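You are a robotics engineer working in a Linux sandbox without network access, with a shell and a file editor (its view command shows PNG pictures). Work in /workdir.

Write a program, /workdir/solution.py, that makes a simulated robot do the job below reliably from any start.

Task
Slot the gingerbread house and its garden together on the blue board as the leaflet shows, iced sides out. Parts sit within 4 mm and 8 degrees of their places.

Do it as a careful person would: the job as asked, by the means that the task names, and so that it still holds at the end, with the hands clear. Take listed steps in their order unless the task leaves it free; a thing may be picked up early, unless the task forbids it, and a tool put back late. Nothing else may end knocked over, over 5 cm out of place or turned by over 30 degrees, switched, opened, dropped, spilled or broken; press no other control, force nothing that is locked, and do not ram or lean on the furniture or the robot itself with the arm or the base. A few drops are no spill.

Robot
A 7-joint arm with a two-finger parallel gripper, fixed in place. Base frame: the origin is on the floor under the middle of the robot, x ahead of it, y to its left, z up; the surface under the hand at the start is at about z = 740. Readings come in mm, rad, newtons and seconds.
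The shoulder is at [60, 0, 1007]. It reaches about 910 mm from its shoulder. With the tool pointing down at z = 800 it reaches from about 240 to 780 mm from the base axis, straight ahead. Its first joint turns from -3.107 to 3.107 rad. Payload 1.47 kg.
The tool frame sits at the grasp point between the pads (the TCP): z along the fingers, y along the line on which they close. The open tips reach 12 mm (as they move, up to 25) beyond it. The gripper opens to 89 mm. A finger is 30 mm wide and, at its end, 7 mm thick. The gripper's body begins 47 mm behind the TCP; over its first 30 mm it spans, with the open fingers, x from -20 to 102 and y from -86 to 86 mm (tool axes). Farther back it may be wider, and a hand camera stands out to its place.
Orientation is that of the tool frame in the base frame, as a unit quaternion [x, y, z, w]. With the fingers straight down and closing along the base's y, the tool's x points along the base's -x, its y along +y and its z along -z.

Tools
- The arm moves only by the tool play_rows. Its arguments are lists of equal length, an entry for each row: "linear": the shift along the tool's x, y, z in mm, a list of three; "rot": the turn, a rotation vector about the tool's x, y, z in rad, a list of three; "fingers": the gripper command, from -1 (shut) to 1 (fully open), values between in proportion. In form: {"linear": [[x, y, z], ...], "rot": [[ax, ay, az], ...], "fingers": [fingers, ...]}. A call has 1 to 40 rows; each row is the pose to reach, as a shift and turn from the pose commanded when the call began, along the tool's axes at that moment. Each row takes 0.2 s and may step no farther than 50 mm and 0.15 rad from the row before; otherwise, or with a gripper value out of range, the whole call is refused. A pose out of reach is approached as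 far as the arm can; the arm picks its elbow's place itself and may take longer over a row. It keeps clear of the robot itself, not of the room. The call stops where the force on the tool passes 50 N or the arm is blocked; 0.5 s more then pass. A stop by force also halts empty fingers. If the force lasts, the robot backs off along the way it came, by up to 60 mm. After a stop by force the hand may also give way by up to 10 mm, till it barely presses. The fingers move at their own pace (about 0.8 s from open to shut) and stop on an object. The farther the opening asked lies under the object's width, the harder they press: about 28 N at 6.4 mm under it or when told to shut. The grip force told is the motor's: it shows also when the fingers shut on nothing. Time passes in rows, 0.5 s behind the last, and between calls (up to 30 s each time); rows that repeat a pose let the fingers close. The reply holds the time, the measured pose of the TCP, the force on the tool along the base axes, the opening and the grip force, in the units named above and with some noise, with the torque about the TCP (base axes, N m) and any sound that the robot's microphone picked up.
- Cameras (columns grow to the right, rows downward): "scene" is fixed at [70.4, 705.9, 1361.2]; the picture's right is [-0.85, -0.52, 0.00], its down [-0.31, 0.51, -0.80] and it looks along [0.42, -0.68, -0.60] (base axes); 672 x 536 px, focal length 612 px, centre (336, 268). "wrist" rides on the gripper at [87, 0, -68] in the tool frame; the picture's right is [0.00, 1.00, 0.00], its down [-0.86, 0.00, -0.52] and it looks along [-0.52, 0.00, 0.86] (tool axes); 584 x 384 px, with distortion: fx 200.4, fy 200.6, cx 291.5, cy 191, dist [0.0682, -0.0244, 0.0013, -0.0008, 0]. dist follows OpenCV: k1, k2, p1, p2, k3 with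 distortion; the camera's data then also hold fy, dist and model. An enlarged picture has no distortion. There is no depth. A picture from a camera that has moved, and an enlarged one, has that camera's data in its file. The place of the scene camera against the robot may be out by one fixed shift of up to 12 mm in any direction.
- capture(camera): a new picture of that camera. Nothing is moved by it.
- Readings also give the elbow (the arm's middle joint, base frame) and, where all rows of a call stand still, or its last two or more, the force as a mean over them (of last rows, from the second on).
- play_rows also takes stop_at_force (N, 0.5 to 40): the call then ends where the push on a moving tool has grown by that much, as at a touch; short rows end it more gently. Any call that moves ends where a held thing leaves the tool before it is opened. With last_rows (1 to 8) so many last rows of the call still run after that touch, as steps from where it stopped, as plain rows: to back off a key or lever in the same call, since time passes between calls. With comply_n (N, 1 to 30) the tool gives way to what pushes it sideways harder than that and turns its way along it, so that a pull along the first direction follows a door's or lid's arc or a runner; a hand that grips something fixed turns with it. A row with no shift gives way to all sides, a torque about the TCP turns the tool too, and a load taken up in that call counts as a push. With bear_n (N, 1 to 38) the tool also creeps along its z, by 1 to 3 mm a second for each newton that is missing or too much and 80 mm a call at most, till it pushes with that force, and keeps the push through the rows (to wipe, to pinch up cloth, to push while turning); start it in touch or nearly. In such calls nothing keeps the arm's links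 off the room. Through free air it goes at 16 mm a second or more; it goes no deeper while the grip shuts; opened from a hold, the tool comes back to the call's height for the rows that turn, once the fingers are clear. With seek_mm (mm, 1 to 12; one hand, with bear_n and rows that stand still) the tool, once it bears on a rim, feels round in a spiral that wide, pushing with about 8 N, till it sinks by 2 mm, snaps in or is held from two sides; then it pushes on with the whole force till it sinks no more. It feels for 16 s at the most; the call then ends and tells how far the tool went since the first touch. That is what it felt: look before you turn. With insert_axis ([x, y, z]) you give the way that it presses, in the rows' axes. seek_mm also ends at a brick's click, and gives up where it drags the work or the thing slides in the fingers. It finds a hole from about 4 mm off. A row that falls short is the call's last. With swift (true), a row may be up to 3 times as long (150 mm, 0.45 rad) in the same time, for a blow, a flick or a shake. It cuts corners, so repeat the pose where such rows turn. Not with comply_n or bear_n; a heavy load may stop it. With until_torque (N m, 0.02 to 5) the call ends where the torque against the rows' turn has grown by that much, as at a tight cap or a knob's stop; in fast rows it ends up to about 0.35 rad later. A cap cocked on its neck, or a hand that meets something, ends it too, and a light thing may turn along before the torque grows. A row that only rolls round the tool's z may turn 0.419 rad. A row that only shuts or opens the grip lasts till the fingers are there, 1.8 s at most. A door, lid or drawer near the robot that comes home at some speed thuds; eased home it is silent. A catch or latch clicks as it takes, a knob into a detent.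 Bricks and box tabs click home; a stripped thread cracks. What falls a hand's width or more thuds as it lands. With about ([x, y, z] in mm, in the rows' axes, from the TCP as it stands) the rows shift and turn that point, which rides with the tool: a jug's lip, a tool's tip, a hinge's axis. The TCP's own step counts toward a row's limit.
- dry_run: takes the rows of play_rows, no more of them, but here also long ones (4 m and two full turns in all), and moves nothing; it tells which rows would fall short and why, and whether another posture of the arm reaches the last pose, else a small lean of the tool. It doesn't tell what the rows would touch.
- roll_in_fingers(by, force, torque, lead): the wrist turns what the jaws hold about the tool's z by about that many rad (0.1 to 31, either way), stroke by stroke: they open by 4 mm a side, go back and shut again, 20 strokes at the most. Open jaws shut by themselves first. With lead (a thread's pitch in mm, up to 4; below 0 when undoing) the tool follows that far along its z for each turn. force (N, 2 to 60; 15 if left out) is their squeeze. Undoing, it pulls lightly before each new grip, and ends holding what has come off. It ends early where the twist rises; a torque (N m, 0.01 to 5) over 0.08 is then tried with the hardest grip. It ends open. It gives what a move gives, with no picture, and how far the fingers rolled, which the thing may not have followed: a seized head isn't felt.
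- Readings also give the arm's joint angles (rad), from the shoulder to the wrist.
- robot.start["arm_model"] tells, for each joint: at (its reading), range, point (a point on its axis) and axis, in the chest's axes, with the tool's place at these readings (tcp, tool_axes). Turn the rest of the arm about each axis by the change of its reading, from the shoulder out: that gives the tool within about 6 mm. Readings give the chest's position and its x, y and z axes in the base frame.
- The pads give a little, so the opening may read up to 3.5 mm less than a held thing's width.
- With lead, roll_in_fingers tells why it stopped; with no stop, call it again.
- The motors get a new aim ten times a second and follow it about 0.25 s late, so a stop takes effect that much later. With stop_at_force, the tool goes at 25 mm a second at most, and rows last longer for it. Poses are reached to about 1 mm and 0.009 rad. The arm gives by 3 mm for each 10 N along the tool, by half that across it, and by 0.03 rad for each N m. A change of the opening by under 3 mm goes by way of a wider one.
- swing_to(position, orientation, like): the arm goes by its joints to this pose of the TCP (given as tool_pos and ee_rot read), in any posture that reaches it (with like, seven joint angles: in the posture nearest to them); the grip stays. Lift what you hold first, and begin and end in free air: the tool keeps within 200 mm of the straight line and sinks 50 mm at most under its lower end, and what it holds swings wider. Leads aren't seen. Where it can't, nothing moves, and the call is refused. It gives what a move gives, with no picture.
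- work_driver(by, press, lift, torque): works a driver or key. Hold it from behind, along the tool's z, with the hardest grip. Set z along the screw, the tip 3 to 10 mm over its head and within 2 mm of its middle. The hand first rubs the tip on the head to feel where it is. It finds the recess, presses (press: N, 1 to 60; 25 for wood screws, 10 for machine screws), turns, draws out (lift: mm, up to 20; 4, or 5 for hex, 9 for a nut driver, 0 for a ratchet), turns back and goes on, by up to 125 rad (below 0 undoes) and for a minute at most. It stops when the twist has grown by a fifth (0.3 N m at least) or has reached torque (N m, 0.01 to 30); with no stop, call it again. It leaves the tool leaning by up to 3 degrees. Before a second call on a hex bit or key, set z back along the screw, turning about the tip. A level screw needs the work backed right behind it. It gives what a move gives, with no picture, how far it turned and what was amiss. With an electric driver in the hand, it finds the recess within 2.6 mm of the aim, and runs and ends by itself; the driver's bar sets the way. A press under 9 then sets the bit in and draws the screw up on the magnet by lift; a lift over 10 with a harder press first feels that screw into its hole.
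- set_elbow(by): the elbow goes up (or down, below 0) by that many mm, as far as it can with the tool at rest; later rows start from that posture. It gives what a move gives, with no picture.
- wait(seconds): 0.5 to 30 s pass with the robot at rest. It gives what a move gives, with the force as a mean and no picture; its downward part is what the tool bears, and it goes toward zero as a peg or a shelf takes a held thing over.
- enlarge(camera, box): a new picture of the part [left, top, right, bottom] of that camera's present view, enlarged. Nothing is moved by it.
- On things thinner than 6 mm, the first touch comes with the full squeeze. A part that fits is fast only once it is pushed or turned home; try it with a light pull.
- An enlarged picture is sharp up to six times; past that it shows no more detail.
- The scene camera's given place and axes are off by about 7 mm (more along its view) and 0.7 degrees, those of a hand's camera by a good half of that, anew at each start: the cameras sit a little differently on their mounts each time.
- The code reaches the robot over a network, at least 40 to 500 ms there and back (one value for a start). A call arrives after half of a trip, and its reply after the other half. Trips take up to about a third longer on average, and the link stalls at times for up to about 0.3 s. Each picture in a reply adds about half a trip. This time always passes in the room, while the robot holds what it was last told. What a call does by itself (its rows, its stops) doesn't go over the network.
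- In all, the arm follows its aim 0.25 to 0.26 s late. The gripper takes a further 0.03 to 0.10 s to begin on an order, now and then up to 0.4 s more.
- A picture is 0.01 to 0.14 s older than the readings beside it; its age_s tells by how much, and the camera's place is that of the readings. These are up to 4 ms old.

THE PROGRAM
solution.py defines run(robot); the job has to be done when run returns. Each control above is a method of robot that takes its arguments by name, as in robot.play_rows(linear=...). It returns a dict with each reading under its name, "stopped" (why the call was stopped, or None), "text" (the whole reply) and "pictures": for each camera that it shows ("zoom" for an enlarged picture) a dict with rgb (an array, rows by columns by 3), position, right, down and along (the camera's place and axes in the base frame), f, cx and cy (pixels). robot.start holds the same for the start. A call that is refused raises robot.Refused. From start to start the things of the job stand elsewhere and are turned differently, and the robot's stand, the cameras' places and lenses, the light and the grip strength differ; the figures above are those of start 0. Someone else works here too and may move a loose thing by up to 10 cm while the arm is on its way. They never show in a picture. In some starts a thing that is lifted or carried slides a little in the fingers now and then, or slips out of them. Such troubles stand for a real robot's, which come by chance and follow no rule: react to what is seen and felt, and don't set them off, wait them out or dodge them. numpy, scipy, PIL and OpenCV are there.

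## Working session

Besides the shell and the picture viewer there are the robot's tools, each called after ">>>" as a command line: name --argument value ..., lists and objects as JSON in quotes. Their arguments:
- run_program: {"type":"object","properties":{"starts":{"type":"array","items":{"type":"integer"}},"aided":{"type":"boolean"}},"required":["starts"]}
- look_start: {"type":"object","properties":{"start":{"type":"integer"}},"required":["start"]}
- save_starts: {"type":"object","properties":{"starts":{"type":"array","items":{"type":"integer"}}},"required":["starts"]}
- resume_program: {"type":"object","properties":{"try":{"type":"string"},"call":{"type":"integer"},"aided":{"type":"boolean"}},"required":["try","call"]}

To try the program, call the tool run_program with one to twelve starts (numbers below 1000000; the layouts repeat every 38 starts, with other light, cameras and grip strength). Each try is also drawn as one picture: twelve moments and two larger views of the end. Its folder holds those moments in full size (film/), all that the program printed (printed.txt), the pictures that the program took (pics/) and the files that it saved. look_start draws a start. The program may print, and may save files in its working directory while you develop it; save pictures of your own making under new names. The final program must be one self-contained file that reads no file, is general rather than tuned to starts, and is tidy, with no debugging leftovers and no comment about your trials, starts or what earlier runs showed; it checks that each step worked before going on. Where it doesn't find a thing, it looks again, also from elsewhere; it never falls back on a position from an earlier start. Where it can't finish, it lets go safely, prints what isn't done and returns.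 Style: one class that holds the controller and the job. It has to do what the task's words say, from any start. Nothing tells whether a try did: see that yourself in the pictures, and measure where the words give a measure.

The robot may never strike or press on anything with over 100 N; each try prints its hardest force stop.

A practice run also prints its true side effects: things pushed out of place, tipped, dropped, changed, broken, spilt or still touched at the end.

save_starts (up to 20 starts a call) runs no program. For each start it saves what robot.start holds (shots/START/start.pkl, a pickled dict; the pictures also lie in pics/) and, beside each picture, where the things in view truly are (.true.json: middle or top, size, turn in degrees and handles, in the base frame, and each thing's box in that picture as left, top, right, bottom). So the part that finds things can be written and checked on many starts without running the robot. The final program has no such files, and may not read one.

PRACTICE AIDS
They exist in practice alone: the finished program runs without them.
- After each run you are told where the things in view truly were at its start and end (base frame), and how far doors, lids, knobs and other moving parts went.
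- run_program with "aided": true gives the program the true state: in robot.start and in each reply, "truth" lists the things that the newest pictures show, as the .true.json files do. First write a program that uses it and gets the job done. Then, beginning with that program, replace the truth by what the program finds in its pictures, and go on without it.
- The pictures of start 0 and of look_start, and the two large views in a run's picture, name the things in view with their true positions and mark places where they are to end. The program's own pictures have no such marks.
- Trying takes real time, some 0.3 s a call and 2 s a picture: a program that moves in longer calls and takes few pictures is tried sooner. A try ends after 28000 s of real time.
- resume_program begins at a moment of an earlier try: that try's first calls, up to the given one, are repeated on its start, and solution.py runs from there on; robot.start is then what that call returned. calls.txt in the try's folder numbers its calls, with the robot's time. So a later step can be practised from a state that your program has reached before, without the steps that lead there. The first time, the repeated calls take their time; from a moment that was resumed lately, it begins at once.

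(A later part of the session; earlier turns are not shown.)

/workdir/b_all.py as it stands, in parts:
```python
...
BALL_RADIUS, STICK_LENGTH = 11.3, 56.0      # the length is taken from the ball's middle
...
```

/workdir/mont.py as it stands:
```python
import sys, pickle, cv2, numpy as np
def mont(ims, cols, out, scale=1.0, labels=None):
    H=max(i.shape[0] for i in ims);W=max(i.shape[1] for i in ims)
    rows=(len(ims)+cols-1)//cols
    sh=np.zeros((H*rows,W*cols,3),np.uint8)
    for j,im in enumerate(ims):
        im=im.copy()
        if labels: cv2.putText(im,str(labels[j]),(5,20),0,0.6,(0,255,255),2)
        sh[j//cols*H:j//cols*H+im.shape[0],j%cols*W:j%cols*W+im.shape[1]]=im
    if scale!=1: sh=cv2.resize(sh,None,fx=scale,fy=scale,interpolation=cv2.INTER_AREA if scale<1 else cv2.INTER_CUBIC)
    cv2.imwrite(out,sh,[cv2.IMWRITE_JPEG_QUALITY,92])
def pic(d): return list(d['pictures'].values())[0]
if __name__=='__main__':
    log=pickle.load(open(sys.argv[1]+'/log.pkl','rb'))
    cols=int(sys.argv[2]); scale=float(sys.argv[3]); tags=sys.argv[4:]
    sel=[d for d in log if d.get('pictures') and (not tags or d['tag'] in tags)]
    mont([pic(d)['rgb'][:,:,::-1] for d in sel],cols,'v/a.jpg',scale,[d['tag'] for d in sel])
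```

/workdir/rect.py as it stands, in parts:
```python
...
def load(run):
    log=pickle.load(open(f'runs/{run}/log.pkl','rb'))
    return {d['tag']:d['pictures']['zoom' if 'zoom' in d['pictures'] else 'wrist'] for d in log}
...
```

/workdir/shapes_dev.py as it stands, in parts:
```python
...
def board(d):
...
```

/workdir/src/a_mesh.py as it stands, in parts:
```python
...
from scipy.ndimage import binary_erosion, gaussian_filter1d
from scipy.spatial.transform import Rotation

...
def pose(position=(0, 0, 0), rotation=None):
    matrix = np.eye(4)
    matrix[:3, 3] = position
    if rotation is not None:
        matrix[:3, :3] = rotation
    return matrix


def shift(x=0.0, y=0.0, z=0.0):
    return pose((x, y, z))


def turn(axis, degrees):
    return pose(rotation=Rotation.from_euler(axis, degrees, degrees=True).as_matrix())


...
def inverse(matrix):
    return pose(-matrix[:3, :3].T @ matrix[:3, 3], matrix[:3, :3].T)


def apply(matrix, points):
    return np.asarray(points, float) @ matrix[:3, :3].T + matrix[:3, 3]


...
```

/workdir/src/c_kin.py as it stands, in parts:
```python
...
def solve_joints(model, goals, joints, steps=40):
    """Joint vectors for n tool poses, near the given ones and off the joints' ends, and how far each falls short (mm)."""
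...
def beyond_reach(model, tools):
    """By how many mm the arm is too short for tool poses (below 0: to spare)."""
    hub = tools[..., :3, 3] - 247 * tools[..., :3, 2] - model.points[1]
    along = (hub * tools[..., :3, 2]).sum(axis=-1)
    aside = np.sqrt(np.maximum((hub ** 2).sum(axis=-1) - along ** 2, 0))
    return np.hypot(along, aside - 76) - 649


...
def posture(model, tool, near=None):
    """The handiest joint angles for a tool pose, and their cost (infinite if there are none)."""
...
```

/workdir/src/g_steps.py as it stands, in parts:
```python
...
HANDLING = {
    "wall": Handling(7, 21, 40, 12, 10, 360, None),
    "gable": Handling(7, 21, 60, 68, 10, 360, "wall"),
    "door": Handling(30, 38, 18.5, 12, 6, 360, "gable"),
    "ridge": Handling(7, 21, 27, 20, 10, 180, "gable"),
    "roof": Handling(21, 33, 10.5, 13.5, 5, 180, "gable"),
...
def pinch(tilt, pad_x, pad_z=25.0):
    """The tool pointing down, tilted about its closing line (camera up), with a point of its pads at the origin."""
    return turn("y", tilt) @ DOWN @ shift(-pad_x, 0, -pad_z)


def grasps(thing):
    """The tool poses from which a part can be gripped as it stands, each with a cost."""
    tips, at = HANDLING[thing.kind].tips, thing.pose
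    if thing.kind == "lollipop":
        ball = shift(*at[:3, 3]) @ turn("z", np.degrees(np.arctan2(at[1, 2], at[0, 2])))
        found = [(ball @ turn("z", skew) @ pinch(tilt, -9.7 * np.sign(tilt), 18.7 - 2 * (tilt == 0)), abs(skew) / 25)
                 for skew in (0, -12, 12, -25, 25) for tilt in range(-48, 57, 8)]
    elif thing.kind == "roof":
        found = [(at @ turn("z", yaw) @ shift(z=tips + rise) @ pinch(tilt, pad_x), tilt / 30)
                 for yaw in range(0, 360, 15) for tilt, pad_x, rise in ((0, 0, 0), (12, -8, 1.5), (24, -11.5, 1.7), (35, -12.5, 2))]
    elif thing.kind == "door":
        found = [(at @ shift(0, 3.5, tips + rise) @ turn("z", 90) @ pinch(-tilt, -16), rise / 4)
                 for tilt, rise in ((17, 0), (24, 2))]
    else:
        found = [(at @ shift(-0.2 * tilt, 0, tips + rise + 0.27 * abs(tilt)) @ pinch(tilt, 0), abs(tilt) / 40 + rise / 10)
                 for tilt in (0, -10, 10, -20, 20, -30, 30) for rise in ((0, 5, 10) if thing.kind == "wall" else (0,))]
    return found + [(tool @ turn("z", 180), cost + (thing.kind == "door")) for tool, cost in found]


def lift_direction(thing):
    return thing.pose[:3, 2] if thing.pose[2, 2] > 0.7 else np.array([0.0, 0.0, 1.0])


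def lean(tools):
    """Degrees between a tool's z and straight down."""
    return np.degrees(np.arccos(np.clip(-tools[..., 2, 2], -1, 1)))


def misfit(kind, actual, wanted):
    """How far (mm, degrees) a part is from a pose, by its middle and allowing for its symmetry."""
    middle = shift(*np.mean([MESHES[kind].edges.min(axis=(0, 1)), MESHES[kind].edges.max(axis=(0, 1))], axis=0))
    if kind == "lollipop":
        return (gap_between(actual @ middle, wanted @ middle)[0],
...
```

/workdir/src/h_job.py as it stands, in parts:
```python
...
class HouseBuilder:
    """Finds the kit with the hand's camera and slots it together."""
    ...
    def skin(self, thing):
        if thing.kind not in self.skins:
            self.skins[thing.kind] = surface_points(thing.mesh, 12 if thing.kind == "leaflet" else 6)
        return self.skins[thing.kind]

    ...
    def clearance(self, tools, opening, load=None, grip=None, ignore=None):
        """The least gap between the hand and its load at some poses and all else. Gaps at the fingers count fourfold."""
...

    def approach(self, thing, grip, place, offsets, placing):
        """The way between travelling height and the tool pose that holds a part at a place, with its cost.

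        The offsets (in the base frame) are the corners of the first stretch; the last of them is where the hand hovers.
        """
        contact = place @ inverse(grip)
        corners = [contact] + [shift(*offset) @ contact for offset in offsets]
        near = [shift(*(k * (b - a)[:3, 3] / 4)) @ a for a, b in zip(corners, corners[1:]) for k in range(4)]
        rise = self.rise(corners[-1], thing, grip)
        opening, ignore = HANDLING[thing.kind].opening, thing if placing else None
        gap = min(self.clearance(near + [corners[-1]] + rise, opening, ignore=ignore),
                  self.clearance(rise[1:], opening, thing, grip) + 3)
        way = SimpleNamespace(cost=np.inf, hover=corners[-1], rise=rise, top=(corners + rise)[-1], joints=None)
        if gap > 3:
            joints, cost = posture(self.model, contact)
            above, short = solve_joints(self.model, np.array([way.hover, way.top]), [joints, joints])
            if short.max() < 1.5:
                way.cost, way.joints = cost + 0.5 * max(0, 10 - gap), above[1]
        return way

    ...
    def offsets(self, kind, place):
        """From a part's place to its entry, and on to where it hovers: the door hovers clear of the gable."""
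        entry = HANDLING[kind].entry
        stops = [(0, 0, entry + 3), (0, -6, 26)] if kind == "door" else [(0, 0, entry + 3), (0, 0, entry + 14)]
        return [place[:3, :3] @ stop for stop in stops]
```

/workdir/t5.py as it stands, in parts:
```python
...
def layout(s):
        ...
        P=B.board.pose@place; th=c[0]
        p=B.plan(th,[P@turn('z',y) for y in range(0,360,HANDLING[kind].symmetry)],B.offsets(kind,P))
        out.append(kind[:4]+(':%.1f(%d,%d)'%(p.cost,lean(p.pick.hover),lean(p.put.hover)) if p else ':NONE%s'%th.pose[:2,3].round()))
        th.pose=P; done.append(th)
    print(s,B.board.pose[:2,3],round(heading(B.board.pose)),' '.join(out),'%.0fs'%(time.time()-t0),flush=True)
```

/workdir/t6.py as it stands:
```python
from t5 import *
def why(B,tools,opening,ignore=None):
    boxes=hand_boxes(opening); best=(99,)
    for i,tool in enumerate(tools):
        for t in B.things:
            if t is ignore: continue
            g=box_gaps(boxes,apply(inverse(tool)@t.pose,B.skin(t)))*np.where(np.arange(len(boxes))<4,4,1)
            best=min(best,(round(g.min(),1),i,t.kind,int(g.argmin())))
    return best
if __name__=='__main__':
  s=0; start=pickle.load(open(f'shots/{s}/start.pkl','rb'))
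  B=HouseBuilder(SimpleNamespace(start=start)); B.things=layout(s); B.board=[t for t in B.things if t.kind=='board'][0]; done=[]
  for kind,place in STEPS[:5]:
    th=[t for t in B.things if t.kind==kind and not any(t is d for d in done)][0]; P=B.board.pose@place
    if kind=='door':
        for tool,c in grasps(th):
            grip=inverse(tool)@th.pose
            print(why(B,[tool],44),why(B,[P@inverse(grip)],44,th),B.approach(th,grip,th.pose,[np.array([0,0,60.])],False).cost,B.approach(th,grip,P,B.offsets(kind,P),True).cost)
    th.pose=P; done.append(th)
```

```bash
cd /workdir && python3 - <<'E'
s=open('src/g_steps.py').read()
a=s.index('def grasps'); b=s.index('def lean(')
s=s[:a]+'''def grasps(thing):
    """The ways to grip a part as it stands: the tool's pose, the part's pose in the tool, the opening, the lift."""
    handling, at = HANDLING[thing.kind], thing.pose

    def grasp(tool, cost, seat=at, wider=0.0):
        return SimpleNamespace(tool=tool, grip=inverse(tool) @ seat, opening=handling.opening + wider, cost=cost,
                               lift=60 * (seat[:3, 2] if seat[2, 2] > 0.7 else np.array([0.0, 0.0, 1.0])), seat=seat)

    if thing.kind == "lollipop":
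        ball = shift(*at[:3, 3]) @ turn("z", np.degrees(np.arctan2(at[1, 2], at[0, 2])))
        found = [grasp(ball @ turn("z", skew) @ pinch(tilt, -9.7 * np.sign(tilt), 18.7 - 2 * (tilt == 0)), abs(skew) / 25)
                 for skew in (0, -12, 12, -25, 25) for tilt in range(-48, 57, 8)]
    elif thing.kind == "roof":
        found = [grasp(at @ turn("z", yaw) @ shift(z=handling.tips + rise) @ pinch(tilt, pad_x), tilt / 30)
                 for yaw in range(0, 360, 15)
                 for tilt, pad_x, rise in ((0, 0, 0), (12, -8, 1.5), (24, -11.5, 1.7), (35, -12.5, 2))]
    elif thing.kind == "door":
        found = [grasp(at @ shift(0, 3.5, handling.tips + rise) @ turn("z", 90) @ pinch(-tilt, -16), rise / 4)
                 for tilt, rise in ((17, 0), (24, 2))]
    else:
        # A plate beyond the arm's upright reach is tipped toward it, within the play of its rails.
        top, found = thing.mesh.edges[..., 2].max(), []
        for tip, tilt, rise in product((0, -4, 4, -8, 8, -11, 11, -13, 13), (0, -10, 10, -20, 20, -30, 30),
                                       (0, 5, 10) if thing.kind == "wall" else (0,)):
            seat = at @ shift(z=5) @ turn("x", tip) @ shift(z=-5)
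            found.append(grasp(seat @ shift(-0.2 * tilt, 0, handling.tips + rise + 0.27 * abs(tilt)) @ pinch(tilt, 0),
                               abs(tilt) / 40 + rise / 10 + abs(tip) / 3, seat, 2 * top * np.sin(np.radians(abs(tip)))))
    return found + [grasp(each.tool @ turn("z", 180), each.cost + (thing.kind == "door"), each.seat,
                          each.opening - handling.opening) for each in found]


'''+s[b:]
open('src/g_steps.py','w').write(s)
s=open('src/h_job.py').read()
a=s.index('    def approach(')
s=s[:a]+'''    def approach(self, thing, grip, contact, offsets, opening, placing):
        """The way between travelling height and a tool pose at which a part is gripped or let go, with its cost.

        The offsets (in the base frame) are the corners of the first stretch; the last of them is where the hand hovers.
        """
        corners = [contact] + [shift(*offset) @ contact for offset in offsets]
        near = [shift(*(k * (b - a)[:3, 3] / 4)) @ a for a, b in zip(corners, corners[1:]) for k in range(4)]
        rise = self.rise(corners[-1], thing, grip)
        way = SimpleNamespace(cost=np.inf, hover=corners[-1], rise=rise, top=(corners + rise)[-1], joints=None)
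        gap = self.clearance(near + [way.hover] + rise, opening, ignore=thing if placing else None)
        if gap > 3:
            gap = min(gap, self.clearance(rise[1:], opening, thing, grip) + 3)
        if gap > 3:
            joints, cost = posture(self.model, contact)
            above, short = solve_joints(self.model, np.array([way.hover, way.top]), [joints, joints])
            if short.max() < 1.5:
                way.cost, way.joints = cost + 0.5 * max(0, 10 - gap), above[1]
        return way

    def plan(self, thing, places, offsets):
        """The best way to pick a part up and set it down at one of some places; None if there is none."""
        def rough_cost(tool, offset):
            spare = -beyond_reach(self.model, np.array([tool, shift(*offset) @ tool])).max()
            return (lean(tool) / 35) ** 2 + max(0, 25 - spare) / 15 if spare > 5 and lean(tool) < 60 else np.inf

        pairs = []
        for index, grasp in enumerate(grasps(thing)):
            cost = grasp.cost + rough_cost(grasp.tool, grasp.lift)
            stick_shows = thing.kind != "lollipop" or grasp.grip[0, 2] < -0.3
            pairs += [(cost + rough_cost(place @ inverse(grasp.grip), offsets[-1]), index, grasp, place)
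                      for place in places if cost < np.inf and (stick_shows or place[2, 2] < 0.7)]
        picks, best = {}, SimpleNamespace(cost=np.inf)
        for cost, index, grasp, place in sorted(pairs, key=lambda pair: pair[0]):
            if cost >= best.cost - 0.5:
                break
            if index not in picks:
                picks[index] = self.approach(thing, grasp.grip, grasp.tool, [grasp.lift], grasp.opening, False)
            if cost + picks[index].cost < best.cost - 0.5:
                put = self.approach(thing, grasp.grip, place @ inverse(grasp.grip), offsets,
                                    HANDLING[thing.kind].opening, True)
                if cost + picks[index].cost + put.cost < best.cost:
                    best = SimpleNamespace(cost=cost + picks[index].cost + put.cost, index=index, place=place,
                                           pick=picks[index], put=put)
        return best if best.cost < np.inf else None

    def plan_step(self, thing, place):
        """The best way to take a part straight to its place on the board."""
        place = self.board.pose @ place
        return self.plan(thing, [place @ turn("z", yaw) for yaw in range(0, 360, HANDLING[thing.kind].symmetry)],
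                         entry_offsets(thing.kind, place))

    def free_spots(self, thing):
        """Spots of bare table that are easy to reach, the roomiest first."""
        spots = np.mgrid[340:720:20, -420:421:20].reshape(2, -1).T
        radii = np.linalg.norm(spots - self.model.points[1, :2], axis=1)
        taken = np.concatenate([apply(other.pose, self.skin(other))[:, :2] for other in self.things if other is not thing])
        room = cKDTree(taken).query(spots)[0]
        merit, chosen = np.minimum(room, 110) - np.abs(radii - 440) / 5, []
        for k in np.argsort(-merit):
            if room[k] > 65 and all(np.linalg.norm(spots[k] - other) > 90 for other in chosen):
                chosen.append(spots[k])
        return chosen[:6]

    def plan_stopover(self, thing, place):
        """The best way to lay a part down somewhere from where it can be taken to its place."""
        rest = shift(z=BALL_RADIUS) @ turn("x", 81) if thing.kind == "lollipop" else np.eye(4)
        lying = thing.pose
        for spot in self.free_spots(thing):
            outward = np.degrees(np.arctan2(spot[1], spot[0])) - 90
            for yaw in (0, -40, 40, -80, 80):
                stop = shift(*spot, self.table) @ turn("z", outward + yaw) @ rest
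                turns = [turn("z", 180)] if thing.kind == "roof" else []
                first = self.plan(thing, [stop @ each for each in [np.eye(4)] + turns], [(0, 0, 4), (0, 0, 25)])
                thing.pose = stop
                onward = first and self.plan_step(thing, place)
                thing.pose = lying
                if onward:
                    return first
        return None
'''
open('src/h_job.py','w').write(s)
s=open('src/g_steps.py').read()
s=s.replace('''def lean(''','''def entry_offsets(kind, place):
    """From a part's place to its entry, and on to where it hovers; the door hovers clear of the gable."""
    entry = HANDLING[kind].entry
    return [place[:3, :3] @ stop for stop in ((0, 0, entry + 3), (0, -6 * (kind == "door"), entry + 14))]


def lean(''')
open('src/g_steps.py','w').write(s)
s=open('src/a_mesh.py').read()
s=s.replace("from scipy.spatial.transform","from scipy.spatial import cKDTree\nfrom scipy.spatial.transform")
open('src/a_mesh.py','w').write(s)
s=open('t5.py').read()
a=s.index("        p=B.plan(th"); b=s.index("        th.pose=P")
s=s[:a]+'''        t1=time.time(); p=B.plan_step(th,place); tag=''
        if not p and kind in('roof','lollipop'):
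            p=B.plan_stopover(th,place); tag='STOP%s'%(p.place[:2,3].round() if p else '')
        if kind in ('lollipop','gable') or not p: out.append(kind[:4]+tag+(':%.1f(%d,%d)'%(p.cost,lean(p.pick.hover),lean(p.put.hover)) if p else ':NONE%s%s'%(th.pose[:3,3].round(),th.pose[:3,2]))+'%.0fs'%(time.time()-t1))
'''+s[b:]
open('t5.py','w').write(s)
E
(python3 t5.py 1 5 9 10 12 13 14 16 22 23 24 > f1.txt &  python3 t5.py 25 27 29 31 32 33 34 35 36 37 > f2.txt; wait); cat f1.txt f2.txt | sed -E 's/[a-z]{4}:0\.[0-4]\(0,0\)0s //g'
```

```text
1 [530.   8.] -99 lollSTOP[ 340. -340.]:0.5(15,15)1s loll:3.7(48,32)4s 10s
5 [477. -43.] 13 lollSTOP:NONE[ 637. -267.  752.][-0.3 -0.9  0.2]47s loll:4.6(39,45)0s 58s
9 [376. -54.] 4 loll:3.6(31,48)0s lollSTOP[340. 340.]:1.7(23,23)0s 17s
10 [510. -60.] -23 gabl:0.6(10,10)0s gabl:3.7(12,10)0s loll:3.2(39,40)0s loll:4.8(48,45)1s 6s
12 [542. -14.] -95 loll:5.3(31,52)3s lollSTOP[ 340. -340.]:3.0(15,27)3s 11s
13 [525. -89.] -98 lollSTOP[340. 340.]:3.1(23,23)2s loll:3.8(39,41)2s 9s
14 [622.  58.] 2 gabl:2.3(4,0)0s gabl:5.7(13,0)0s loll:6.2(31,49)6s loll:3.4(39,40)0s 11s
16 [588.   4.] -87 lollSTOP[ 340. -340.]:1.6(23,23)2s lollSTOP[ 340. -340.]:0.7(15,15)3s 11s
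22 [466.  90.] -5 loll:2.6(31,37)1s lollSTOP[ 340. -340.]:0.7(0,0)1s 9s
23 [491.   8.] -83 lollSTOP[ 340. -340.]:0.6(15,15)1s loll:2.8(31,38)2s 8s
24 [468. -43.] 174 lollSTOP[340. 340.]:0.0(0,1)0s loll:3.0(23,45)2s 9s
25 [550.   0.] 93 loll:8.5(23,46)2s lollSTOP[ 340. -340.]:0.2(0,0)2s 8s
27 [559.  67.] 158 gabl:3.0(20,19)0s loll:3.2(39,40)0s loll:3.0(39,40)0s 5s
29 [734.  -5.] -92 gabl:NONE[720. 280. 750.][0. 0. 1.]0s loll:3.3(39,41)0s lollSTOP[500.   0.]:4.8(39,39)1s 5s
31 [ 479. -116.] 163 loll:3.5(23,57)1s lollSTOP:NONE[ 391. -455.  752.][-0.6  0.8  0.2]47s 53s
32 [405. -11.] 10 loll:4.5(23,57)3s lollSTOP[ 340. -420.]:0.7(8,7)1s 19s
33 [548. -31.] -179 lollSTOP[ 340. -400.]:3.7(23,22)13s loll:3.7(39,40)0s 20s
34 [568.  36.] 176 gabl:1.0(10,10)0s loll:3.6(39,40)0s lollSTOP[ 400. -280.]:0.2(8,8)0s 7s
35 [499.  52.] 91 loll:7.1(39,45)1s lollSTOP:NONE[ 519. -178.  752.][0.3 1.  0.2]87s 92s
36 [544.  23.] 167 loll:3.4(39,40)0s lollSTOP[ 340. -340.]:1.7(15,15)3s 9s
37 [611.  -5.] -180 gabl:0.9(9,9)0s lollSTOP[ 340. -340.]:0.5(15,15)0s loll:3.2(39,40)0s 6s
```

```bash
cd /workdir && cat > t7.py <<'E'
from t6 import *
ims=[]
for s,xy in ((5,(637,-267)),(31,(391,-455)),(35,(519,-178)),(33,(639,-160)),(25,None),(8,(662,-175))):
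  start=pickle.load(open(f'shots/{s}/start.pkl','rb'))
  B=HouseBuilder(SimpleNamespace(start=start)); B.things=layout(s); B.board=[t for t in B.things if t.kind=='board'][0]; done=[]
  for kind,place in STEPS[:10]:
    th=[t for t in B.things if t.kind==kind and not any(t is d for d in done)][0]; th.pose=B.board.pose@place; done.append(th)
  L=[t for t in B.things if t.kind=='lollipop']; L=min(L,key=lambda t:np.linalg.norm(t.pose[:2,3]-xy)) if xy else L[0]
  im=np.full((500,500,3),255,np.uint8)
  for t in B.things:
    P=apply(t.pose,B.skin(t)); 
    for p in P[np.argsort(P[:,2])]:
        q=((p-L.pose[:3,3])[:2]*[-2.5,-2.5]+250).astype(int)[::-1]; h=min(255,int((p[2]-740)*8))
        cv2.circle(im,tuple(q),2,(0,0,255) if t is L else (255-h,h,0),-1)
  ims.append(im)
  r=[(why(B,[g.tool],g.opening),round(float(beyond_reach(B.model,g.tool))),i) for i,g in enumerate(grasps(L)[:70])]
  print(s,L.pose[:3,3],[(float(x[0][0]),)+x[0][2:]+x[1:] for x in sorted(r,reverse=True)[:4]])
from mont import mont
mont(ims,3,'v/a.jpg',0.8)
E
python3 t7.py
```

```text
5 [ 636.9 -267.4  751.5] [(0.2, 'garden rack', 1, -46, 37), (-0.2, 'garden rack', 1, -28, 38), (-1.3, 'garden rack', 1, -125, 28), (-1.6, 'garden rack', 1, -9, 39)]
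31 [ 391.3 -454.8  751.5] [(1.2, 'garden rack', 1, 36, 42), (-0.3, 'garden rack', 1, -217, 50), (-0.5, 'garden rack', 1, 3, 43), (-0.6, 'fence', 5, -243, 51)]
35 [ 518.8 -177.5  751.5] [(-5.5, 'garden rack', 1, -174, 30), (-6.5, 'fence', 5, -155, 29), (-7.3, 'garden rack', 1, -255, 39), (-7.6, 'garden rack', 1, -192, 31)]
33 [ 639.4 -159.6  751.9] [(21.0, 'lollipop', 0, 9, 16), (20.1, 'garden rack', 4, 43, 15), (19.3, 'board', 1, -38, 45), (18.7, 'roof', 12, 17, 2)]
25 [ 699.4 -317.8  761.7] [(18.4, 'garden rack', 1, -22, 61), (18.1, 'garden rack', 1, -16, 33), (17.5, 'garden rack', 1, -10, 5), (17.4, 'garden rack', 1, -21, 32)]
8 [ 661.9 -174.7  751.6] [(5.2, 'garden rack', 1, 3, 69), (4.0, 'garden rack', 1, -14, 68), (4.0, 'garden rack', 1, -31, 67), (3.9, 'garden rack', 1, -113, 60)]
```

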